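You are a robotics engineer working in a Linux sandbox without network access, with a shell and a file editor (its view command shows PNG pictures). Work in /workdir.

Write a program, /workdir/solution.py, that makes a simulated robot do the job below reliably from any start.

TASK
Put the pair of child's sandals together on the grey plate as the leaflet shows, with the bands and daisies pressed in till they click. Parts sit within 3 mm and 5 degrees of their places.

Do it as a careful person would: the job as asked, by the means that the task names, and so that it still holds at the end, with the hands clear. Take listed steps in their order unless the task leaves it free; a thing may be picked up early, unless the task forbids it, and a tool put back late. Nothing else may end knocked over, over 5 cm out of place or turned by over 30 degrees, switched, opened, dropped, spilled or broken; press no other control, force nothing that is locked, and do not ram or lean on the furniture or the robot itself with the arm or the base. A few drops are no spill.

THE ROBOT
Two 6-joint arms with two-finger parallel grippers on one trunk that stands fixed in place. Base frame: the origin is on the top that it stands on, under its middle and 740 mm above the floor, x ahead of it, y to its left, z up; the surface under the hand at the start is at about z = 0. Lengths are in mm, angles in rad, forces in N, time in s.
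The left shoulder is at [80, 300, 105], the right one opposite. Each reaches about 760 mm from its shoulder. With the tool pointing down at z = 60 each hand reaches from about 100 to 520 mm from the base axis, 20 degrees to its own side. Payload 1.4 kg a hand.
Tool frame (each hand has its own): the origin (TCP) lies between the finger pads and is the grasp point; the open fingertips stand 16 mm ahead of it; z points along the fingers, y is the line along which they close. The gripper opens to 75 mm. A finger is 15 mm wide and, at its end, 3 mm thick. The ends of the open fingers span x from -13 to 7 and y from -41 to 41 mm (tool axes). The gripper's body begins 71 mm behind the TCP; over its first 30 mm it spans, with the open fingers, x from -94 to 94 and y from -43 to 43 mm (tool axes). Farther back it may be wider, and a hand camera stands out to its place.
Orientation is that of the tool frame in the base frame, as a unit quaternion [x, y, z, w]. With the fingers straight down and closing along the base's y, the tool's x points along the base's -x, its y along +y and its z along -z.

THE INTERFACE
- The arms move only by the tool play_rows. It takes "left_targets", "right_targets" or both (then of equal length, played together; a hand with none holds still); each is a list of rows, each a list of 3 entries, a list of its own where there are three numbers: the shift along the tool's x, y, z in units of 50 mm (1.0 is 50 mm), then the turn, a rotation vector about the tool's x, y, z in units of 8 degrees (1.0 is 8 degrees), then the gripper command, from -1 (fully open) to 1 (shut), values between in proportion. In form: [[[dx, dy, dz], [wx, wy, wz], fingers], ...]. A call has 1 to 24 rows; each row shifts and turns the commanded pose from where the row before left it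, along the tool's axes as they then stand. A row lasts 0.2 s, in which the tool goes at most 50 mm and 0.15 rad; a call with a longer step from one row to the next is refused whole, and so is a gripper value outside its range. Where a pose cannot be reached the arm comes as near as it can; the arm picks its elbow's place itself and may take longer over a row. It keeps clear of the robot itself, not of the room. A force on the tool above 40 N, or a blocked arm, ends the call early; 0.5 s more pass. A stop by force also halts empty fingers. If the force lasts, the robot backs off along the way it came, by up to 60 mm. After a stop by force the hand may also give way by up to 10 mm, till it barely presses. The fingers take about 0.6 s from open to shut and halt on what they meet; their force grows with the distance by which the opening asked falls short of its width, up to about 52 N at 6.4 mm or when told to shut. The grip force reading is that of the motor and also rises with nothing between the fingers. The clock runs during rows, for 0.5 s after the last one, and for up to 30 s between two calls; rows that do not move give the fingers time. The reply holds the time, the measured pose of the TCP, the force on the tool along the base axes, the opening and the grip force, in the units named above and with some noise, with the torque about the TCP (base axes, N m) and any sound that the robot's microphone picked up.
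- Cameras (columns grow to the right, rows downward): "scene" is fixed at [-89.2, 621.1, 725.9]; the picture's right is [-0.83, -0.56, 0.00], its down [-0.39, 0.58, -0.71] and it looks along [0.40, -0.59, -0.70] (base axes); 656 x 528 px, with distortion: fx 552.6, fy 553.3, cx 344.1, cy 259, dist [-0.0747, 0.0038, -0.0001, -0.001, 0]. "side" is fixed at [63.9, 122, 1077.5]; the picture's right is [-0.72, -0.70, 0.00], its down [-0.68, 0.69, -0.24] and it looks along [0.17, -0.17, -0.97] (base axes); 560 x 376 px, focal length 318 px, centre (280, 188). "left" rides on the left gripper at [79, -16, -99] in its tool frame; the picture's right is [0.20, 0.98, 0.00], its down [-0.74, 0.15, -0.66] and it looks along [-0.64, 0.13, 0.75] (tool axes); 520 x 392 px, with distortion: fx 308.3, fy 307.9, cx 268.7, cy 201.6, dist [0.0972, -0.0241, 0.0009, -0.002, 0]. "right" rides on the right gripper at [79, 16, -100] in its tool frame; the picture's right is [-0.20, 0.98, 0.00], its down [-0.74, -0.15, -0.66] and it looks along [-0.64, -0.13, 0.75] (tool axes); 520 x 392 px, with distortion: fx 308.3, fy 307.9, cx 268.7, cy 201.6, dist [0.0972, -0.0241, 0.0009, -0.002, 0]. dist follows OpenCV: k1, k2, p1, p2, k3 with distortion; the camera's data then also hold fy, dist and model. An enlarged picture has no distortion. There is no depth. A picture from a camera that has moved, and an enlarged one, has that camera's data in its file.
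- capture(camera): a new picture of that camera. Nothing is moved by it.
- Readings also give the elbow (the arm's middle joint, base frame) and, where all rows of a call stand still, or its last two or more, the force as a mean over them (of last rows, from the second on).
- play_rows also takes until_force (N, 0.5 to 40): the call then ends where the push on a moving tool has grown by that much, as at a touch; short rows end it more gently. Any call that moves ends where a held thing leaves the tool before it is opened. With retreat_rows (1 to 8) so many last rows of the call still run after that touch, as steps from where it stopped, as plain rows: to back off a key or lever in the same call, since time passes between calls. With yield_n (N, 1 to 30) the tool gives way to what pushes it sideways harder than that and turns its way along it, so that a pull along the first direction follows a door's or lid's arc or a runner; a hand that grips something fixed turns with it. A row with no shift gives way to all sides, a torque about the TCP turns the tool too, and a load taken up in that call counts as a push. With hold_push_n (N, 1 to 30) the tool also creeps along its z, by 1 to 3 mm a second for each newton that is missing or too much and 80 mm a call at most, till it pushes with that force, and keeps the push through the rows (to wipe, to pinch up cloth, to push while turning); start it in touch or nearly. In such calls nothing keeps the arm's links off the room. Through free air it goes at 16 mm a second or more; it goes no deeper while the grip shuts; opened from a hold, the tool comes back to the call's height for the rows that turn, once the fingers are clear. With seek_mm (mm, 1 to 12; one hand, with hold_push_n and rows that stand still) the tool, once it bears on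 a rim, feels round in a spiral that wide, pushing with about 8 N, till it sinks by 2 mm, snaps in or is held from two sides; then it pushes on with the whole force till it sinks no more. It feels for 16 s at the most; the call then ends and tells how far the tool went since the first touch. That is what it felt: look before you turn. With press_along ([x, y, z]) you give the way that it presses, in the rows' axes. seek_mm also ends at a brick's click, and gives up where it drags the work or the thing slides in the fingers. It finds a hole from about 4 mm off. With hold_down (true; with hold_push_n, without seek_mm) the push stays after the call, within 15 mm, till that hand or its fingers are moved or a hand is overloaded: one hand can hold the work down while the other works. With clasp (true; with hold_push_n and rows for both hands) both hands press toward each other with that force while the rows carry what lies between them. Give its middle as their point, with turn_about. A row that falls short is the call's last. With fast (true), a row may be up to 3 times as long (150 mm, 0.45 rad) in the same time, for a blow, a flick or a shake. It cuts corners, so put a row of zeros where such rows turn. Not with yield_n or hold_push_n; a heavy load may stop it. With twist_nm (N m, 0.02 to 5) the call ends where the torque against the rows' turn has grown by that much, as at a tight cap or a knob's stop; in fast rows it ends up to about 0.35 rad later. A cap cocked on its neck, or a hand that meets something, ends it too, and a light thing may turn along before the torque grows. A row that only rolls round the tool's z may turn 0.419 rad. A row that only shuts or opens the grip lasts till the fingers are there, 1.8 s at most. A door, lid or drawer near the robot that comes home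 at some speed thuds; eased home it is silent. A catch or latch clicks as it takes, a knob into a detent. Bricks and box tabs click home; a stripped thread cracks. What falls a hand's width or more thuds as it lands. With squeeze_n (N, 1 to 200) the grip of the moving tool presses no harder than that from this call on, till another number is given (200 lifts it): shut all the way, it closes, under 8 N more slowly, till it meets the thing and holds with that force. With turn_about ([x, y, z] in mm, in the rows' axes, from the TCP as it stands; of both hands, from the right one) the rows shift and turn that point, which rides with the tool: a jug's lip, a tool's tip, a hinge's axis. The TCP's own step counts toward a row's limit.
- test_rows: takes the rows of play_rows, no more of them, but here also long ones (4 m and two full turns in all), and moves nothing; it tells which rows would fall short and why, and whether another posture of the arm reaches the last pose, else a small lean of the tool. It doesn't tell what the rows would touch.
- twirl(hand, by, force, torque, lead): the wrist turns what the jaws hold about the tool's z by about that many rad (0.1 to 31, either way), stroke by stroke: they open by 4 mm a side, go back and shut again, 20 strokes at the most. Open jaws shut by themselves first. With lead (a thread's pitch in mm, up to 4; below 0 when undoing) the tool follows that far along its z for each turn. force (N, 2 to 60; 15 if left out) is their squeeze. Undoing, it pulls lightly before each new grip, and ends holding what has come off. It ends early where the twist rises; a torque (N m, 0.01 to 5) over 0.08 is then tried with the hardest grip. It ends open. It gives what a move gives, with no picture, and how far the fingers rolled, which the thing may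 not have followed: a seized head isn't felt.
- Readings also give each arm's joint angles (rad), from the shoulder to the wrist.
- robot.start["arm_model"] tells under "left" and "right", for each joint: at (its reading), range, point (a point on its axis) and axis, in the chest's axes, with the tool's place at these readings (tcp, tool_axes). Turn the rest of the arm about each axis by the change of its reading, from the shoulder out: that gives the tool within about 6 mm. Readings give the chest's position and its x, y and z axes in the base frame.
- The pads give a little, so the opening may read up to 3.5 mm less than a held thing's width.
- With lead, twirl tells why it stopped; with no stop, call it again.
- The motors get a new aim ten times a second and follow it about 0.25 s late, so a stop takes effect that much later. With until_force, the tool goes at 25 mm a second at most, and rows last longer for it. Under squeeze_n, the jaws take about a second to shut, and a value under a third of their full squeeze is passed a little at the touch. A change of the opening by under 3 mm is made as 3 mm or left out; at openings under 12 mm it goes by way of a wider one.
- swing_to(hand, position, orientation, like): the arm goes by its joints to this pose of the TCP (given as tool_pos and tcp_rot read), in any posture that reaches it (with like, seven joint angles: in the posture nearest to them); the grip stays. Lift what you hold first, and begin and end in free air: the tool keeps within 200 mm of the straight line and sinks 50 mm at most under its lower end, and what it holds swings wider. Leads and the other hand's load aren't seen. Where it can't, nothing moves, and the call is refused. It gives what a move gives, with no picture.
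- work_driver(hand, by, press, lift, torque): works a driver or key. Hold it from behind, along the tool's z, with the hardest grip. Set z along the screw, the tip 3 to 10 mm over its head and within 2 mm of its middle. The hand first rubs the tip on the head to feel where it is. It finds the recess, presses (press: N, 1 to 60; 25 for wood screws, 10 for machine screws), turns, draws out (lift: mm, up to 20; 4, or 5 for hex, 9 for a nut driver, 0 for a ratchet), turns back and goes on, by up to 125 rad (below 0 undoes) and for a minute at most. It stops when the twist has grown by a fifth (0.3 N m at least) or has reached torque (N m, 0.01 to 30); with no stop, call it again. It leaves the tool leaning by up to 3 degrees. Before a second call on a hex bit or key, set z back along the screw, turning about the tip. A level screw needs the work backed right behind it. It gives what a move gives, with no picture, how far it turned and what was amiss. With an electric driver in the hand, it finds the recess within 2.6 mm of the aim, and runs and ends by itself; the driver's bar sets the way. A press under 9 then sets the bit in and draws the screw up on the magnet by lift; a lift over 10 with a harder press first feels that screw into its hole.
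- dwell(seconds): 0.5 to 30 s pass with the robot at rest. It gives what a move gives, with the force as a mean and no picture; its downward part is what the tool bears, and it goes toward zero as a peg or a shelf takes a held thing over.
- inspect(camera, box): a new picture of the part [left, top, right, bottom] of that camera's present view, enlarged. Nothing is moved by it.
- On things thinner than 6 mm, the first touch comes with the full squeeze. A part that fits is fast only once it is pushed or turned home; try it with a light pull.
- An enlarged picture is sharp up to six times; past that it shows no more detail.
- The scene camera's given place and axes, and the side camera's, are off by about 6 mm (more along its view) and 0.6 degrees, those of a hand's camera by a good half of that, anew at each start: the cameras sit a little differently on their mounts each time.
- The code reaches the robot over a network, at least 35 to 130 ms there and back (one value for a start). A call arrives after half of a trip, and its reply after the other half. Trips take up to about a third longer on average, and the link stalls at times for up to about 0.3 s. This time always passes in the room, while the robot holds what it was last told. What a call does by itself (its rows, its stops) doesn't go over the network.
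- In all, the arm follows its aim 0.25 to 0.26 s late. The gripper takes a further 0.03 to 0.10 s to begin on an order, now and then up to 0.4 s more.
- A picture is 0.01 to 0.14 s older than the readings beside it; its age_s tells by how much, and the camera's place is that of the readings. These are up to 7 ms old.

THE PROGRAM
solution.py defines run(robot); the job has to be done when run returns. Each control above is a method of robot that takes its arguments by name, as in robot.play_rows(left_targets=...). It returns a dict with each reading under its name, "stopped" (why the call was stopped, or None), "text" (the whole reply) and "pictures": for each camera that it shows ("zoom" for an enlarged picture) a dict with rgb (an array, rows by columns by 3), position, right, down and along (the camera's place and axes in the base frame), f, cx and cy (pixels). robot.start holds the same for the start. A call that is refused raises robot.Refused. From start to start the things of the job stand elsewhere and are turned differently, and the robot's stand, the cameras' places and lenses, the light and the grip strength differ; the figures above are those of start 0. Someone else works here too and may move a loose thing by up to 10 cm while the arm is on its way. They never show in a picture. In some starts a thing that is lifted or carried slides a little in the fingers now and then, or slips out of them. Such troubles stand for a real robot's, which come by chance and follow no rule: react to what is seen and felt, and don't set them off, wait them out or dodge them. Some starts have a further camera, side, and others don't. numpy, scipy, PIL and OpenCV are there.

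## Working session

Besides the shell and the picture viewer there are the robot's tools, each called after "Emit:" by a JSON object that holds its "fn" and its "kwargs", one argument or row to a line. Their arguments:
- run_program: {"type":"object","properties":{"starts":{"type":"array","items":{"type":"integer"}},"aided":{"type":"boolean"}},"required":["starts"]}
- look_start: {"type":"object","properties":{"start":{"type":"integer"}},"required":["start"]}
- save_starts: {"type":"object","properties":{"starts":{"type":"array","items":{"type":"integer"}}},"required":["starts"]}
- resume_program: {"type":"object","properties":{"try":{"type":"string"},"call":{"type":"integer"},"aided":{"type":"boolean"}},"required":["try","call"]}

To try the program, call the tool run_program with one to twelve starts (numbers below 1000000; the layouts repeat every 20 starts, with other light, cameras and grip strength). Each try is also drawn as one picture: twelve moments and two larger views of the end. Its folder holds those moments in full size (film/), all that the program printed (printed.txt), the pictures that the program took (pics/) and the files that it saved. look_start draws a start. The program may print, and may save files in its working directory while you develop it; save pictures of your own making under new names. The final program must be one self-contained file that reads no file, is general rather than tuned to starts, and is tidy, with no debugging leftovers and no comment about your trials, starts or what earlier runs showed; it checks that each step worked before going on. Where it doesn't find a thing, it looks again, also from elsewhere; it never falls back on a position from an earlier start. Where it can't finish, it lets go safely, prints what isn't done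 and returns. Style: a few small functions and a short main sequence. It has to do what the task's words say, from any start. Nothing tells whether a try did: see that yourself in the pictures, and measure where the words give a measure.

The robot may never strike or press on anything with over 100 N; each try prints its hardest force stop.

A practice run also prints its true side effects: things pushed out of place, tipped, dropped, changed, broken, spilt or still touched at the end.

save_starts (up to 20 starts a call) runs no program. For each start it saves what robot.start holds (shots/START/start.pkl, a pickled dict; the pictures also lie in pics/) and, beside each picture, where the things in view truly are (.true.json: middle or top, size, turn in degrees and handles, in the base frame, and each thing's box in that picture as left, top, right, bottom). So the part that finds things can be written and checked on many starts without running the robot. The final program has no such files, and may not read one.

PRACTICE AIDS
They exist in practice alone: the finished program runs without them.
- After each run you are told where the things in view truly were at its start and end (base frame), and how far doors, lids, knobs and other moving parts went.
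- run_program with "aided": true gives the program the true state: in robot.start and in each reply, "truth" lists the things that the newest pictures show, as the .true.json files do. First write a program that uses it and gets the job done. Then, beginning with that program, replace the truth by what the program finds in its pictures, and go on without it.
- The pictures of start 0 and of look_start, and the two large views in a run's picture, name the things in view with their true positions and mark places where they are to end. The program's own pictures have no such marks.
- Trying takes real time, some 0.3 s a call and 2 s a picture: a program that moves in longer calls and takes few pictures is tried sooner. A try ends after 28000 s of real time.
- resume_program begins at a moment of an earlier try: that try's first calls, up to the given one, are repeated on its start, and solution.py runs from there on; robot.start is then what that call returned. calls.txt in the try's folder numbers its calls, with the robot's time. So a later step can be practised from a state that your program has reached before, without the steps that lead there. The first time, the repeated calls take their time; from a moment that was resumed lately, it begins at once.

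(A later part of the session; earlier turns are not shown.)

```bash
cd /workdir && cat src/c_vision.py src/d_find.py
```

```text
# ---------------------------------------------------------------- estimates

class Offsets:
    """Six estimated numbers that are expected to be near a given value."""

    def __init__(self, spread, expected=0.):
        self.spread, self.expected = np.ones(6) * spread, np.ones(6) * expected
        self.value = self.expected.copy()

    def error(self):
        return self.value - self.expected

    def step(self, change):
        self.value = self.value + change


class Pose:
    """An estimated pose that is expected to stay near where it was set."""

    def __init__(self, T, spread):
        self.T, self.expected, self.spread = T, T, np.array(spread, float)

    def error(self):
        return six(inv(self.expected) @ self.T)

    def step(self, change):
        self.T = self.T @ nudge(change)


def spread(mm, degrees):
    return np.r_[np.ones(3) * mm, np.ones(3) * degrees * DEGREE]


FREE, LEVEL = spread(50, 40), spread((50, 50, .2), (.1, .1, 40))
PLAY = (.002, .001, .001, .002, .003, .003)


class Arm:
    """What the pictures have shown of how an arm truly stands for its readings."""

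    def __init__(self, side, mount):
        self.side, self.given_mount, self.foot = side, mount, shift(60, 300 * SIDE[side])
        self.stand = Pose(self.foot @ nudge((0, 0, 0, .003 * SIDE[side], -.012, 0)), (9, 3, 1.5, .003, .004, 1e-6))
        self.offsets = Offsets((.008, .008, .01, .03, .028, .04), (-.005, .002, .005, 0, 0, 0))
        self.sag = Offsets((1e-6, .001, .002, .008, .008, 1e-6), (0, .0005, .001, .007, .017, 0))
        self.mount = Pose(mount, (2.5, 2.5, 5, .006, .006, .005))

    def unknowns(self):
        return [self.stand, self.offsets, self.sag, self.mount]

    def bend(self, q):
        return self.offsets.value + self.sag.value * weight_torques(self.side, q)

    def base(self):
        return self.stand.T @ inv(self.foot)

    def angles(self, T):
        return inverse(self.side, inv(self.base()) @ T)

    def slack(self, angles):
        return slack(angles - self.offsets.value)


class Posture:
    """An arm at one moment."""

    def __init__(self, arm, q, opening, before=None):
        self.arm, self.q, self.opening = arm, q, opening
        self.load, self.joints = weight_torques(arm.side, q), joint_twists(arm.side, q)
        self.play = Offsets(PLAY, before.play.value * np.exp(-length(q - before.q) / .5) if before else 0.)

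    def angles(self):
        return self.q + self.arm.offsets.value + self.arm.sag.value * self.load + self.play.value

    def tool(self):
        return self.arm.base() @ links(self.arm.side, self.angles())[-1]

    def effects(self):
        return [(self.play, self.joints), (self.arm.offsets, self.joints), (self.arm.sag, self.joints * self.load),
                (self.arm.stand, twists(self.arm.stand.T))]


class Body:
    """A thing and its pose: in the base frame, or in the frame of the tool that holds it."""

    def __init__(self, kind, side, shape, T, sure=FREE):
        self.kind, self.side, self.shape, self.pose = kind, side, shape, Pose(T, sure)
        self.holder = self.grasp = None

    def where(self, postures=None):
        return postures[self.holder].tool() @ self.pose.T if self.holder else self.pose.T

    def effects(self, postures):
        carried = postures[self.holder].effects() if self.holder else []
        return [(self.pose, twists(self.where(postures)))] + carried


# ---------------------------------------------------------------- pictures

def camera_pose(picture):
    axes = np.c_[picture['right'], picture['down'], picture['along']]
    return frame(Rotation.from_matrix(axes).as_matrix(), picture['position'])


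def sample(image, uv):
    uv = uv.astype(np.float32)
    flat = uv.reshape(-1, uv.shape[-2], 2)
    values = cv2.remap(image, flat[..., 0], flat[..., 1], cv2.INTER_LINEAR, borderMode=cv2.BORDER_CONSTANT)
    return values.reshape(uv.shape[:-1] + image.shape[2:])


def disc(radius):
    return cv2.getStructuringElement(cv2.MORPH_ELLIPSE, (2 * int(np.ceil(radius)) + 1,) * 2)


def grow(mask, pixels):
    return cv2.dilate(mask, disc(pixels))


def ramp(value, low, high):
    return np.clip((value - low) / (high - low), 0, 1)


def colour_map(rgb, name):
    """A picture in which things of the named colour stand out."""
    r, g, b = np.moveaxis(np.log(rgb + 10), -1, 0)
    maps = {'white': lambda: 2 * b, 'bright': lambda: r + g, 'dark': lambda: -r - g,
            'pale': lambda: ramp(-np.hypot(r - g, g - b - .02), -.24, -.06) * ramp(g, 4.3, 4.7),
            'grey': lambda: ramp(r + b - 2 * g, -.3, -.05),
            'teal': lambda: ramp(b - r, .2, .7),
            'yellow': lambda: ramp(g - b - 1.5 * abs(r - g - .12), .3, .8),
            'eye': lambda: ramp(g - b - 1.5 * abs(r - g - .12), .1, .7),
            'pink': lambda: ramp(r - g + 1.2 * (b - g), .15, .7)}
    return maps[name]().astype(np.float32)


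class View:
    """A picture of a hand's camera, freed of distortion, with the postures of the arms at that time."""

    def __init__(self, picture, side, postures, balance=1.):
        self.side, self.postures, self.arm = side, postures, postures[side].arm
        self.focal = np.array([picture['f'], picture.get('fy', picture['f'])])
        self.centre = np.array([picture['cx'], picture['cy']]) - .5
        self.rgb = picture['rgb'].astype(np.float32) * np.float32(balance)
        self.size = self.rgb.shape[1::-1]
        self.blind = np.zeros(self.rgb.shape[:2], np.uint8)
        if 'dist' in picture:
            K = np.c_[np.r_[np.diag(self.focal), [[0, 0]]], np.r_[self.centre, 1]]
            maps = cv2.initUndistortRectifyMap(K, np.array(picture['dist'], float), None, K, self.size, cv2.CV_32FC1)
            self.rgb = cv2.remap(self.rgb, *maps, cv2.INTER_CUBIC, borderMode=cv2.BORDER_REPLICATE).clip(0)
            self.blind = cv2.remap(self.blind, *maps, cv2.INTER_NEAREST, borderValue=1)
        self.blind[[0, -1]] = self.blind[:, [0, -1]] = 1
        self.maps = {}

    def camera(self):
        return self.postures[self.side].tool() @ self.arm.mount.T

    def effects(self):
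        return self.postures[self.side].effects() + [(self.arm.mount, twists(self.camera()))]

    def relative(self, body):
        return inv(self.camera()) @ body.where(self.postures)

    def pixels(self, points):
        """The pixels of points given in the camera's frame."""
        return points[..., :2] / np.maximum(points[..., 2:], 10) * self.focal + self.centre

    def project(self, points):
        return self.pixels(apply(inv(self.camera()), points))

    def rays(self, uv):
        local = np.concatenate([(uv - self.centre) / self.focal, np.ones(uv.shape[:-1] + (1,))], -1)
        return unit(local) @ self.camera()[:3, :3].T

    def on_level(self, uv, z):
        eye, rays = self.camera()[:3, 3], self.rays(uv)
        return eye + rays * ((z - eye[2]) / np.minimum(rays[..., 2], -1e-3))[..., None]

    def map(self, name):
        if name not in self.maps:
            level = colour_map(cv2.GaussianBlur(self.rgb, (0, 0), .7), name)
            if name in ('teal', 'yellow', 'pink'):
                level = cv2.morphologyEx(level, cv2.MORPH_CLOSE, disc(self.focal[0] / 220))
            self.maps[name] = level
        return self.maps[name]

    def draw(self, shape, T, mask=None):
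        """The mask of a shape whose pose in the camera's frame is T."""
        mask = np.zeros_like(self.blind) if mask is None else mask
        points = apply(T, shape.corners)
        corners = np.round(self.pixels(points) * 16).astype(np.int32)
        facing = ((shape.normals @ T[:3, :3].T) * points[shape.ends - 1]).sum(1) < 0
        for i in np.flatnonzero(facing):
            cv2.fillPoly(mask, [corners[shape.ends[i] - len(shape.faces[i]):shape.ends[i]]], 1, shift=4)
        return mask

    def grippers(self):
        mask = np.zeros_like(self.blind)
        for posture in self.postures.values():
            T = inv(self.camera()) @ posture.tool()
            for piece in gripper_pieces(posture.arm.side, posture.opening)[:7 if posture.arm is self.arm else None]:
                points = apply(T, piece)
                if points[:, 2].min() > 20:
                    cv2.fillConvexPoly(mask, cv2.convexHull(np.round(self.pixels(points)).astype(np.int32)), 1)
        return mask

    def clear(self, covers=(), margin=1.5):
        """The pixels that neither a gripper nor one of the covering bodies hides."""
        mask = self.grippers()
        for body in covers:
            if self.sees(body):
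                self.draw(body.shape, self.relative(body), mask)
        return 1 - (grow(mask, margin * self.focal[0] / 140) | grow(self.blind, 3))

    def sees(self, body):
        centre = apply(self.relative(body), body.shape.centre)
        reach = 1.5 * body.shape.radius * self.focal[0] / max(centre[2], 10)
        return centre[2] > 20 and (abs(self.pixels(centre) - np.divide(self.size, 2)) < np.divide(self.size, 2) + reach).all()


# ---------------------------------------------------------------- measuring and fitting

class Sighting:
    """Points of a body, each with a line in a picture on which it was seen to lie."""

    def __init__(self, view, body, found, expected, tolerance):
        self.view, self.body, self.expected, self.tolerance = view, body, expected, tolerance
        self.points, self.uv, self.normals, self.weights = [np.concatenate(part) for part in zip(*found)]

    def misses(self):
        uv = self.view.pixels(apply(self.view.relative(self.body), self.points))
        return ((uv - self.uv) * self.normals).sum(1)

    def agreement(self):
        return self.weights[abs(self.misses()) < 1.5 * self.tolerance].sum()

    def equations(self, lenience):
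        """The normal equations for a twist of the body; a blur that swells its outline evenly is let pass."""
        C, tolerance = self.view.camera(), self.tolerance * lenience
        world = apply(self.body.where(self.view.postures), self.points)
        local = apply(inv(C), world)
        misses = ((self.view.pixels(local) - self.uv) * self.normals).sum(1)
        slope = self.normals * self.view.focal / local[:, 2:]
        slope = np.c_[slope, -(slope * local[:, :2]).sum(1) / local[:, 2]] @ C[:3, :3].T
        J = np.c_[slope, np.cross(world, slope)]
        weights = self.weights / (1 + (misses / tolerance) ** 2) ** 2 / tolerance ** 2
        swell = weights * (self.weights == 1)
        pull = J.T @ swell / (swell.sum() + (2 / self.tolerance) ** 2)
        return J.T @ (J * weights[:, None]) - np.outer(pull, J.T @ swell), J.T @ (misses * weights) - pull * (misses @ swell)


NOTHING = (np.zeros((0, 3)), np.zeros((0, 2)), np.zeros((0, 2)), np.zeros(0))


def find_rim(view, shape, T, colour, rim, clear, reach):
    """Looks across each visible edge for the step out of the body's colour."""
    points = apply(T, rim[:, 0])
    tangent, outward, first, second, twin = np.moveaxis(rim[:, 1:] @ T[:3, :3].T, 1, 0)
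    front = [(normal * points).sum(1) < 0 for normal in (first, second)]
    uv = view.pixels(points)
    normals = unit(view.pixels(points + .1 * tangent) - uv)[:, ::-1] * (1, -1)
    normals *= np.sign((normals * (view.pixels(points + .1 * outward) - uv)).sum(1))[:, None]
    keep = (front[0] != front[1]) & (points[:, 2] > 20) & (sample(clear, uv) > 0)
    apart = abs((normals * (view.pixels(points + twin) - uv)).sum(1)) * ((outward * points).sum(1) < 0)
    keep &= (apart < reach / 3) | (apart > 1.2 * reach)
    if colour == 'eye':
        keep &= T[:3, 2] @ unit(T[:3, 3]) < -.3
    elif rim[:, 4].any():
        keep &= sample(view.draw(getattr(shape, 'coloured', shape), T), uv + 2 * normals) == 0
    if not keep.any():
        return NOTHING, 0
    uv, normals = uv[keep], normals[keep]
    steps = np.arange(-reach - 3, reach + 3.1, .5)
    lines = uv[:, None] + steps[:, None] * normals[:, None]
    level = sample(view.map(colour), lines)
    change = length(gaussian_filter1d(sample(view.rgb, lines), 1.5, axis=1, order=1))
    score = np.clip(np.roll(level, 4, 1) - np.roll(level, -4, 1), 0, .7) * (sample(clear, lines) > 0)
    score *= (change >= np.roll(change, 1, 1)) & (change >= np.roll(change, -1, 1)) & (abs(steps) <= reach)
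    best = (score * change ** .5 / (1 + (steps / reach) ** 2)).argmax(1)
    i = np.arange(len(uv))
    before, peak, after = [change[i, (best + k) % len(steps)] for k in (-1, 0, 1)]
    offset = steps[best] + .25 * np.clip((after - before) / np.maximum(2 * peak - before - after, 1e-6), -1, 1)
    good = score[i, best] > .12
    return (rim[keep, 0][good], (uv + offset[:, None] * normals)[good], normals[good], np.ones(good.sum())), len(uv)


def find_holes(view, shape, T, clear, reach):
    """Finds the middle of each visible hole from its dark disc and then from its rim."""
    found, expected = [NOTHING], 0
    rays, radii = at_height(circle(1, 24), 0), np.arange(-1.6, 1.61, .1)
    for *place, radius in shape.holes:
        local = apply(T, place)
        if T[:3, 2] @ unit(local) > -.25 or not sample(clear, view.pixels(apply(T, place + radius * rays))).all():
            continue
        expected += 16
        middle, wide = np.array(place), min(reach * local[2] / view.focal[0], 12)
        grid = np.arange(-wide - 2 * radius, wide + 2 * radius, .5)
        patch = middle + np.stack(np.broadcast_arrays(grid[None], grid[:, None], 0), -1)
        dark = sample(view.map('dark'), view.pixels(apply(T, patch)))
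        blob = cv2.GaussianBlur(dark, (0, 0), 1.2 * radius) - cv2.GaussianBlur(dark, (0, 0), 3 * radius)
        middle = patch.reshape(-1, 3)[(blob * (length(patch - middle) <= wide + .5)).argmax()]
        for _ in range(3):
            lines = middle + rays[:, None] * (radius + radii)[:, None]
            light = sample(view.rgb, view.pixels(apply(T, lines))).mean(-1)
            rise = gaussian_filter1d(light, 2, axis=1, order=1)
            weights = np.maximum(rise - .6 * rise.max(1, keepdims=True), 0) + 1e-9
            offsets = weights @ radii / weights.sum(1)
            move = 2 * offsets @ rays / len(rays)
            middle = middle + move
        round_enough = (offsets - rays @ move).std() < .3 and abs(offsets.mean()) < .6
        if round_enough and np.median(light[:, 0] / light[:, -1].clip(1)) < .85:
            found.append((np.array([place] * 2), view.pixels(apply(T, [middle] * 2)), np.eye(2), np.full(2, 8.)))
    return found, expected


def measure(view, body, clear, reach):
    """Looks for a body's holes and edges within so many mm of where they are expected."""
    T = view.relative(body)
    reach = max(reach * view.focal[0] / max(apply(T, body.shape.centre)[2], 60), 2.5)
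    found, expected = find_holes(view, body.shape, T, clear, reach)
    for colour, rim in body.shape.rims:
        edges, count = find_rim(view, body.shape, T, colour, rim, clear, reach)
        found.append(edges)
        expected += count
    return Sighting(view, body, found, expected, reach / 3)


def solve(sightings, unknowns, lenience=1., rounds=2):
    """Changes the unknowns so that the bodies' points fall where they were seen."""
    index = {id(unknown): slice(6 * i, 6 * i + 6) for i, unknown in enumerate(unknowns)}
    stiffness = np.concatenate([unknown.spread for unknown in unknowns]) ** -2
    for _ in range(rounds):
        H, g = np.diag(stiffness), stiffness * np.concatenate([unknown.error() for unknown in unknowns])
        for sighting in sightings:
            effect = np.zeros((6, len(g)))
            for sign, effects in ((1, sighting.body.effects(sighting.view.postures)), (-1, sighting.view.effects())):
                for unknown, twist in effects:
                    if id(unknown) in index:
                        effect[:, index[id(unknown)]] += sign * twist
            curvature, gradient = sighting.equations(lenience)
            H += effect.T @ curvature @ effect
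            g += effect.T @ gradient
        for unknown, change in zip(unknowns, np.linalg.solve(H, -g).reshape(-1, 6)):
            unknown.step(change)


def plays(views):
    return list({id(p.play): p.play for view in views for p in view.postures.values()}.values())


def track(watched, unknowns, reaches):
    """Measures bodies in the clear parts of pictures and fits in turn, each time nearer to the expected edges."""
    sightings = []
    for reach in reaches:
        sightings = [measure(view, body, clear, reach) for view, body, clear in watched]
        solve(sightings, unknowns)
    return sightings


def support(sightings, body):
    """The share of a body's expected edges that were found in place, and their number."""
    own = [s for s in sightings if s.body is body]
    agreeing = sum(s.agreement() for s in own)
    return agreeing / max(sum(s.expected for s in own), 1), agreeing


# ---------------------------------------------------------------- finding things

class Ground:
    """A picture laid onto a level plane over the work area."""
    CORNER, EXTENT = np.array([40., -660.]), np.array([660, 1360])

    def __init__(self, view, z, step, covers=()):
        self.step = step
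        x, y = [np.arange(0, extent, step) + start for start, extent in zip(self.CORNER, self.EXTENT)]
        points = np.stack(np.broadcast_arrays(x[None], y[:, None], z), -1)
        local = apply(inv(view.camera()), points)
        self.uv = view.pixels(local)
        steep = view.camera()[2, 3] - z > .4 * length(local)
        self.seen = (sample(view.clear(covers, 4), self.uv) > 0) & steep & (local[..., 2] > 20)

    def lay(self, image):
        return sample(image, self.uv)

    def cells(self, points):
        return (points - self.CORNER) / self.step

    def places(self, cells):
        return cells * self.step + self.CORNER


def hole_patterns(view, z=25.):
    """Where dark dots form the pattern of a sole's holes: side, level pose and the dots' pixels."""
    ground = Ground(view, z, 1.)
    dark = ground.lay(view.map('dark'))
    blob = cv2.GaussianBlur(dark, (0, 0), 1.8) - cv2.GaussianBlur(dark, (0, 0), 4.5)
    peaks = (blob == cv2.dilate(blob, np.ones((7, 7)))) & (blob > .22) & (cv2.erode(ground.seen.view(np.uint8), np.ones((9, 9))) > 0)
    cells = np.argwhere(peaks)[:, ::-1].astype(float)
    ring = sample(cv2.GaussianBlur(dark, (0, 0), .8), cells[:, None] + circle(5.5, 12)) if len(cells) else np.zeros((0, 12))
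    cells = cells[cv2.GaussianBlur(dark, (0, 0), 1.)[peaks] - np.sort(ring, 1)[:, -3] > .35]
    dots = ground.places(cells) @ (1, 1j)
    while len(dots) >= 5:
        tree, best = cKDTree(np.c_[dots.real, dots.imag]), (0,)
        for side, (i, j) in itertools.product(SIDE, itertools.combinations(range(8), 2)):
            pattern = HOLES @ (1, 1j * SIDE[side])
            factor = (dots[:, None] - dots) / (pattern[i] - pattern[j])
            a, b = np.nonzero(abs(abs(factor) - 1) < .12)
            if len(a) and abs(pattern[i] - pattern[j]) > 55:
                places = dots[a, None] + factor[a, b, None] * (pattern - pattern[i])
                distance, nearest = tree.query(np.stack([places.real, places.imag], -1))
                scores = np.maximum(1 - (distance / 4) ** 2, 0).sum(1)
                k = scores.argmax()
                if scores[k] > best[0]:
                    best = (scores[k], side, distance[k] < 4, nearest[k], factor[a[k], b[k]], places[k, 0], pattern[0])
        if best[0] < 4.3:
            return
        _, side, hit, nearest, factor, first, first_in_pattern = best
        origin, matched = first - factor * first_in_pattern, dots[nearest[hit]]
        yield (side, shift(origin.real, origin.imag, z) @ turn('z', np.angle(factor)), hit,
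               view.project(np.c_[matched.real, matched.imag, np.full(hit.sum(), z)]))
        dots = np.delete(dots, nearest[hit])


def holed_soles(view, shapes):
    """Sightings of the cork platforms and footbeds in a picture, each with a body of its own."""
    for side, T, hit, uv in hole_patterns(view):
        inner = view.project(apply(T, at_height(HOLES[hit] * (1, SIDE[side]) * (1, .6) + (9, 0), 0)))
        red, green, blue = np.median(sample(view.rgb, inner), 0) + 10
        kind = 'cork' if red > 1.5 * blue else 'footbed'
        body = Body(kind, side, shapes[kind, side], T @ shift(z=-THICKNESS[kind]), spread((50, 50, 15), (6, 6, 40)))
        points = np.repeat(body.shape.holes[hit, :3], 2, 0)
        dots = (points, np.repeat(uv, 2, 0), np.tile(np.eye(2), (len(uv), 1)), np.full(len(points), 8.))
        solve([Sighting(view, body, [dots], 0, 4)], [body.pose], rounds=4)
        sightings = track([(view, body, view.clear())], [body.pose], (5, 2.5))
        share, count = support(sightings, body)
        if share > .55 and count >= 64:
            yield sightings[0]


def match_outline(views, colour, rim, z, yaws, covers=(), step=3.):
    """Level poses at which the pictures' edges run along a flat figure's rim, the best first, with their scores."""
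    total, seen = 0, 0
    for view in views:
        ground = Ground(view, z, step, covers)
        level = cv2.GaussianBlur(ground.lay(cv2.GaussianBlur(view.map(colour), (0, 0), 1.)), (0, 0), .8)
        inner = cv2.erode(ground.seen.view(np.uint8), np.ones((5, 5)))
        slope = np.dstack(np.gradient(level)[::-1])
        total, seen = total - slope / (length(slope)[..., None] + .05) * inner[..., None], seen + inner
    field = (total / np.maximum(seen, 1)[..., None]).astype(np.float32)
    half, scores = int(length(rim[:, 0, :2]).max() / step) + 2, []
    for yaw in yaws * DEGREE:
        R = turn('z', yaw)[:2, :2]
        kernel = np.zeros((2 * half + 1, 2 * half + 1, 2), np.float32)
        column, row = np.round(rim[:, 0, :2] @ R.T / step).astype(int).T + half
        np.add.at(kernel, (row, column), rim[:, 2, :2] @ R.T / len(rim))
        scores.append(sum(cv2.filter2D(field[..., k], -1, kernel[..., k], borderType=cv2.BORDER_CONSTANT) for k in (0, 1)))
    score, yaw = np.max(scores, 0), yaws[np.argmax(scores, 0)] * DEGREE
    peaks = np.argwhere((score == cv2.dilate(score, np.ones((11, 11)))) & (score > .4 * score.max()))
    found = [(score[i, j], shift(*ground.places(np.array([j, i])), z) @ turn('z', yaw[i, j])) for i, j in peaks]
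    return sorted(found, key=lambda item: -item[0])


def colour_places(views, colour, areas, covers=()):
    """Places where the rays to a colour's patches meet, those that most pictures agree on first."""
    eyes, rays, owners = np.zeros((0, 3)), np.zeros((0, 3)), []
    for i, view in enumerate(views):
        mask = (view.map(colour) > .5) & (view.clear(covers) > 0)
        _, _, stats, middles = cv2.connectedComponentsWithStats(mask.view(np.uint8))
        eye = view.camera()[:3, 3]
        sizes = stats[:, 4] * (length(view.on_level(middles, 20) - eye).clip(0, 700) / view.focal[0]) ** 2
        fitting = view.rays(middles[(sizes > areas[0]) & (sizes < areas[1])])
        eyes, rays, owners = np.r_[eyes, np.tile(eye, (len(fitting), 1))], np.r_[rays, fitting], owners + [i] * len(fitting)
    a, b = np.nonzero(np.triu(rays @ rays.T < .98) & np.not_equal.outer(owners, owners))
    normal = np.cross(rays[b], np.cross(rays[a], rays[b]))
    places = eyes[a] + rays[a] * (((eyes[b] - eyes[a]) * normal).sum(1) / (rays[a] * normal).sum(1))[:, None]
    places = places[(length(np.cross(places - eyes[b], rays[b])) < 12) & (abs(places[:, 2] - 35) < 45)]
    near = np.maximum(1 - (length(np.cross(places[:, None] - eyes, rays)) / 16) ** 2, 0)
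    while len(places) and near.sum(1).max() > 1.2:
        best = near.sum(1).argmax()
        used = near[best] > 0
        yield meeting_point(eyes[used], rays[used], places[best])
        near[:, used] = 0


def meeting_point(eyes, rays, near):
    across = np.eye(3) - rays[:, :, None] * rays[:, None]
    return np.linalg.solve(across.sum(0) + .01 * np.eye(3), np.einsum('nij,nj->i', across, eyes) + .01 * near)


def some(points, n):
    return points[np.linspace(0, len(points) - 1, n).astype(int)]


class Patch:
    """The pixels of one colour around a place, in one picture."""

    def __init__(self, view, colour, place, radius, clear):
        self.view, self.clear, self.camera = view, clear, view.camera()
        centre = apply(inv(self.camera), place)
        self.scale = centre[2] / view.focal[0]
        around = cv2.circle(0 * clear, view.pixels(centre).astype(int), int(1.6 * radius / self.scale), 1, -1)
        mask = ((view.map(colour) > .45) & (clear > 0)).view(np.uint8) & around
        _, labels, stats, middles = cv2.connectedComponentsWithStats(grow(mask, 1 / self.scale))
        near = 1 + np.flatnonzero(length(middles[1:] - view.pixels(centre)) * self.scale < 1.1 * radius)
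        near = near[stats[near, 4] >= .1 * stats[near, 4].max(initial=0)]
        self.uv = np.argwhere(np.isin(labels, near) & (mask > 0))[:, ::-1].astype(float)

    def pull(self, points, centres, n):
        """For many poses: how badly the points and the pixels match, and the equations that improve it."""
        local = apply(inv(self.camera), points)
        uv, seen = self.view.pixels(local), some(self.uv, n)
        visible = sample(self.clear, uv) > 0
        squares = (uv ** 2).sum(-1)[..., None] - 2 * uv @ seen.T + (seen ** 2).sum(-1)
        partner = squares.argmin(1)[..., None]
        misses = np.concatenate([uv - seen[squares.argmin(2)], np.take_along_axis(uv, partner, 1) - seen], 1) * self.scale
        local = np.concatenate([local, np.take_along_axis(local, partner, 1)], 1)
        shares = np.c_[visible / points.shape[1], np.full(partner.shape[:2], 1 / n)]
        near = 1 / (1 + (misses ** 2).sum(-1) / 16)
        slope = np.concatenate([np.broadcast_to(np.eye(2), local.shape[:2] + (2, 2)), -(local[..., :2] / local[..., 2:])[..., None]], -1)
        slope = slope @ self.camera[:3, :3].T
        J = np.concatenate([slope, np.cross((apply(self.camera, local) - centres[:, None])[:, :, None], slope)], -1)
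        J, weights = J.reshape(len(J), -1, 6), np.repeat(shares * near, 2, 1)[..., None]
        weighted = np.swapaxes(J * weights, 1, 2)
        return (shares * (1 - near)).sum(1), weighted @ J, weighted @ misses.reshape(len(J), -1, 1)


def patches_around(views, body, place, covers):
    """The patches of a body's colour around a place, from the pictures that show most of them."""
    patches = []
    for view in views:
        clear, box = view.clear(covers), place + .6 * body.shape.radius * np.vstack([np.eye(3), -np.eye(3)])
        if apply(inv(view.camera()), place)[2] > 40 and sample(clear, view.project(box)).mean() > .6:
            patches.append(Patch(view, COLOURS[body.kind], place, body.shape.radius, clear))
    return sorted([patch for patch in patches if len(patch.uv) > 30], key=lambda patch: -len(patch.uv))[:4]


def likely_poses(patches, cloud, near, keep=4):
    """Tries a body every way round against its colour's patches, and returns the poses that match best."""
    rays = np.array([patch.view.rays(patch.uv.mean(0)) for patch in patches])
    centre = meeting_point(np.array([patch.camera[:3, 3] for patch in patches]), rays, near)
    mean = cloud.mean(0)
    rotations = Rotation.random(700, random_state=0)
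    centres = np.tile(centre, (len(rotations), 1))
    for left, n in zip((250, 120, 60, 40, 30, 30, 30, 30, 30, 30), (30, 40, 60, 80, 120, 120, 160, 160, 200, 200)):
        points = apply(frame(rotations.as_matrix(), centres), some(cloud, n) - mean)
        cost, H, g = [sum(parts) for parts in zip(*[patch.pull(points, centres, n) for patch in patches])]
        best = np.argsort(cost)[:left]
        change = -1.8 * np.linalg.solve(H + np.diag([.02] * 3 + [2.] * 3), g)[best, :, 0]
        rotations, centres = Rotation.from_rotvec(change[:, 3:]) * rotations[best], centres[best] + change[:, :3]
    poses = []
    for T in frame(rotations.as_matrix(), centres) @ shift(*-mean):
        if all(cKDTree(apply(other, cloud)).query(apply(T, some(cloud, 60)))[0].max() > 2.5 for other in poses):
            poses.append(T)
    return poses[:keep]
```

```bash
cd /workdir && cat src/e_robot.py src/f_scene.py src/g_survey.py
```

```text
# ---------------------------------------------------------------- moving and looking

class Trouble(Exception):
    """A step that did not work."""


def other(side):
    return 'left' if side == 'right' else 'right'


def angles_read(reply, side):
    return np.array(reply[side + '_joint angles'])[[0, 1, 3, 4, 5, 6]]


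def between(A, B, n):
    """Poses on the straight way from A to B, without A."""
    way, shares = six(inv(A) @ B), np.arange(1, n + 1) / n
    return np.array([A @ nudge(way * share) for share in shares])


def rows_needed(poses, step):
    moves = np.array([six(T) for T in inv(poses[:-1]) @ poses[1:]])
    return int(len(moves) * max(length(moves[:, :3]).max() / step, length(moves[:, 3:]).max() / .14)) + 1


class Rig:
    """The robot and its latest readings. It is given true poses and joint angles, not those that its motors read."""

    def __init__(self, robot):
        self.robot, self.postures = robot, {}
        self.lenses = {side: robot.start['pictures'][side] for side in SIDE}
        self.arms = {side: Arm(side, inv(links(side, angles_read(robot.start, side))[-1]) @ camera_pose(lens))
                     for side, lens in self.lenses.items()}
        self.fingers, self.balance = dict.fromkeys(SIDE, -1.), dict.fromkeys(SIDE, 1.)
        self.read(robot.start)

    def read(self, reply):
        self.reply, self.postures = reply, dict(self.postures)
        for side, arm in self.arms.items():
            q, opening, before = angles_read(reply, side), reply[side + '_grip_width'], self.postures.get(side)
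            if not before or abs(q - before.q).max() > .0015 or abs(opening - before.opening) > .5:
                self.postures[side] = Posture(arm, q, opening, before)

    def tool(self, side):
        return self.postures[side].tool()

    def opening(self, side):
        return self.reply[side + '_grip_width']

    def reading_for(self, side, angles):
        return angles - self.arms[side].bend(angles) - self.postures[side].play.value

    def play(self, side, poses, **options):
        """Plays the steps between the poses as rows, and tells why the robot stopped, if it did."""
        moves = [six(T) for T in inv(poses[:-1]) @ poses[1:]]
        rows = [[list(move[:3] / 50), list(move[3:] / DEGREE / 8), self.fingers[side]] for move in moves]
        for first in range(0, len(rows), 24):
            self.read(self.robot.play_rows(**{side + '_targets': rows[first:first + 24]}, **options))
            if self.reply['stopped']:
                break
        return self.reply['stopped']

    def swing(self, side, path):
        """Moves by the joints through a list of joint angles."""
        corners = [self.postures[side].q] + [self.reading_for(side, angles) for angles in path]
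        way = [corners[0]]
        for a, b in zip(corners, corners[1:]):
            way += list(np.linspace(a, b, rows_needed(links(side, np.linspace(a, b, 9))[-1], 45) + 1)[1:])
        return self.play(side, links(side, np.array(way + way[-1:]))[-1])

    def go(self, side, T, step=15, rest=0, **options):
        """Moves a tool straight to a pose, by so many mm a row at most."""
        angles = self.arms[side].angles(T)
        if self.arms[side].slack(angles) < 0:
            raise Trouble('a place is out of reach')
        ends = links(side, np.array([self.postures[side].q, self.reading_for(side, angles)]))[-1]
        way = between(*ends, rows_needed(ends, step))
        return self.play(side, np.array([ends[0], *way] + [ends[1]] * rest), **options)

    def stay(self, side, rows=1, **options):
        return self.play(side, np.array([np.eye(4)] * (rows + 1)), **options)

    def set_fingers(self, side, opening, **options):
        self.fingers[side] = float(np.clip(1 - opening / 37.5, -1, 1))
        self.stay(side, **options)

    def look(self, side, points=None):
        """A picture of a hand's camera, enlarged around the points if some are given."""
        if points is None:
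            reply = self.robot.capture(camera=side)
        else:
            lens = self.lenses[side]
            size = np.array(lens['rgb'].shape[1::-1])
            local = apply(inv(self.tool(side) @ self.arms[side].mount.T), points)
            uv = np.clip(local[:, :2] / local[:, 2:].clip(10) * lens['f'] + (lens['cx'], lens['cy']), 0, size)
            half = size / 2 * np.clip(((np.ptp(uv, axis=0) + 24) / size).max(), .25, 1)
            middle = np.clip((uv.min(0) + uv.max(0)) / 2, half, size - half)
            reply = self.robot.inspect(camera=side, box=[int(round(v)) for v in (*(middle - half), *(middle + half))])
        return View(next(iter(reply['pictures'].values())), side, self.postures, self.balance[side])


# ---------------------------------------------------------------- what is where

SOLES, BANDS = tuple(THICKNESS), tuple(ARCHES)


class Scene:
    """The bodies whose poses are known."""

    def __init__(self, shapes, bodies):
        self.shapes, self.bodies = shapes, {(body.kind, body.side): body for body in bodies}

    def add(self, kind, side, T):
        self.bodies[kind, side] = Body(kind, side, self.shapes[(kind, side) if side else kind], T)
        return self.bodies[kind, side]

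    def others(self, *bodies):
        return [body for body in self.bodies.values() if body not in bodies]

    def covers(self, view, body):
        """The bodies that may hide this one: flat ones that lie higher, and small ones that are nearer."""
        def rank(one):
            centre = apply(one.where(view.postures), one.shape.centre)
            return 2000 - length(centre - view.camera()[:3, 3]) if one.kind in COLOURS else centre[2]

        return [one for one in self.others(body) if one.kind not in ('board', 'leaflet') and rank(one) > rank(body) + 1]

    def watch(self, views, bodies):
        return [(view, body, view.clear(self.covers(view, body))) for view in views for body in bodies if view.sees(body)]

    def guesses(self, body, views, near):
        """Poses in which the pictures may show a body, in groups from the nearest place to the farthest."""
        def by_distance(places):
            return sorted(places, key=lambda place: length((place[:2, 3] if place.ndim > 1 else place[:2]) - near[:2]))

        solid = [one for one in self.others(body) if one.kind in SOLES + ('leaflet',)]
        if body.kind in COLOURS:
            alike = [one for one in self.others(body) if one.kind == body.kind]
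            colour, areas = COLOURS[body.kind], (100, 800 if body.kind == 'daisy' else 3000)
            for place in by_distance(list(colour_places(views, colour, areas, alike + [self.bodies['leaflet', None]]))[:8]):
                patches = patches_around(views, body, place, alike)
                yield likely_poses(patches, body.shape.coloured.cloud, place) if patches else []
        elif body.kind == 'tread':
            matches = match_outline(views, 'white', body.shape.rims[0][1], 18, np.arange(0, 360, 4), solid, 4.)
            yield [T @ shift(z=-THICKNESS['tread']) for _, T in matches[:4]]
        elif body.kind == 'plate':
            yield [T for colour, rim in body.shape.rims
                   for _, T in match_outline(views, colour, rim, PLATE_TOP, np.arange(-40, 41, 2), solid)[:2]]
        else:
            found = [sighting.body for view in views for sighting in holed_soles(view, self.shapes)]
            yield [one.pose.T for one in found if (one.kind, one.side) == (body.kind, body.side)][:3]

    def find(self, body, views, near):
        """Searches the pictures for a body and sets its pose; tells whether it was found."""
        known = body.pose
        for guesses in self.guesses(body, views, near):
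            fits = []
            for T in guesses:
                body.pose = Pose(T, LEVEL if body.kind == 'plate' else spread(10, 15))
                reaches = (5, 3, 2, 1.2) if body.kind in COLOURS else (12, 9, 6, 4, 2.5, 1.5)
                fits.append((support(track(self.watch(views, [body]), [body.pose], reaches), body), body.pose))
            if DEBUG: print('      ', body.kind, body.side, [(np.round(f[0], 2).tolist(), f[1].T[:3,3].round().tolist()) for f in fits])
            (share, count), body.pose = max(fits, key=lambda fit: np.prod(fit[0]), default=((0, 0), known))
            if share > .5 and count > 40:
                self.bodies[body.kind, body.side] = body
                return True
        body.pose = known
        return False


# ---------------------------------------------------------------- the first look round

REST = np.array([0, -.2, 1.9, 1.3, 1.57, 0])
ROUND = np.array([(-.8, -.42, 2.04, 1.34, 1.01, 1.71), (-.63, .34, 1.2, 1.4, 1.02, 1.88), (-.14, -.57, 2.05, 1.37, .88, 1.8),
                  (.27, -.14, 1.67, 1.24, .94, 1.86), (.11, .1, 1.19, 1.41, 1.03, .69), (.6, .6, .95, 1.45, 1.5, 1.8),
                  (.75, .1, 1.6, 1.4, 1.57, .4), (1.25, .1, 1.48, 1.38, 2.27, -1.63), (.97, -.18, 1.85, 1.37, 2.47, -1.76),
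                  (-.07, .15, 1.29, 1.16, 2.19, -1.44), (.2, -.26, 1.98, 1.37, 2.25, -1.65), REST])


def look_round(rig):
    """Pictures from high over the work, with colours balanced on the grey fingers."""
    views = []
    for side in SIDE:
        rig.fingers[side] = 1.
        rig.swing(side, [REST])
    for side in SIDE:
        own = []
        for q in ROUND:
            rig.swing(side, [q])
            own.append(rig.look(side))
        grey = np.array([np.median(view.rgb[250:330, 240:300], (0, 1)) for view in own])
        rig.balance[side] = np.median(grey[:, 1:2] / grey, 0).astype(np.float32)
        for view in own:
            view.rgb *= rig.balance[side]
        views += own
    return views


def look_at_fingers(rig, shapes):
    """Enlarged pictures of each hand's fingertips at several openings."""
    watched = []
    for side, opening in itertools.product(SIDE, (15, 45, 75)):
        rig.set_fingers(side, opening)
        tips = [Body('finger', side, shapes[sign], shift(y=sign * .507 * rig.opening(side))) for sign in (1, -1)]
        view = rig.look(side, np.vstack([apply(rig.tool(side) @ tip.pose.T, tip.shape.rims[0][1][:, 0]) for tip in tips]))
        for tip in tips:
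            tip.holder = side
            watched.append((view, tip, 1 - grow(view.blind, 3)))
    return watched


def calibrate(rig, shapes, views, fingers):
    """Fits the arms, the cork platforms, the footbeds and the plate to the pictures, and returns these bodies."""
    sightings, soles = [sighting for view in views for sighting in holed_soles(view, shapes)], {}
    for sighting in sightings:
        T, key = sighting.body.pose.T, (sighting.body.kind, sighting.body.side)
        level = shift(*T[:2, 3], RAIL_TOP) @ turn('z', np.arctan2(T[1, 0], T[0, 0]))
        sighting.body = soles.setdefault(key, Body(*key, shapes[key], level, LEVEL))
    unknowns = [unknown for arm in rig.arms.values() for unknown in arm.unknowns()] + plays(views)
    for lenience in (70, 24, 7, 2.5):
        solve(sightings, unknowns + [body.pose for body in soles.values()], lenience)
    matches = [match_outline([view for view in views if view.side == side], 'dark', shapes['plate'].rims[0][1],
                             PLATE_TOP, np.arange(-16, 17, 2))[0] for side in SIDE]
    bodies = [*soles.values(), Body('plate', None, shapes['plate'], max(matches, key=lambda match: match[0])[1], LEVEL)]
    watched = [(view, body, clear) for view in views for clear in [view.clear()] for body in bodies if view.sees(body)]
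    sightings = track(watched + fingers, unknowns + [body.pose for body in bodies], (16, 11, 8, 5, 3, 2, 1.2, .8))
    return bodies, sightings
```

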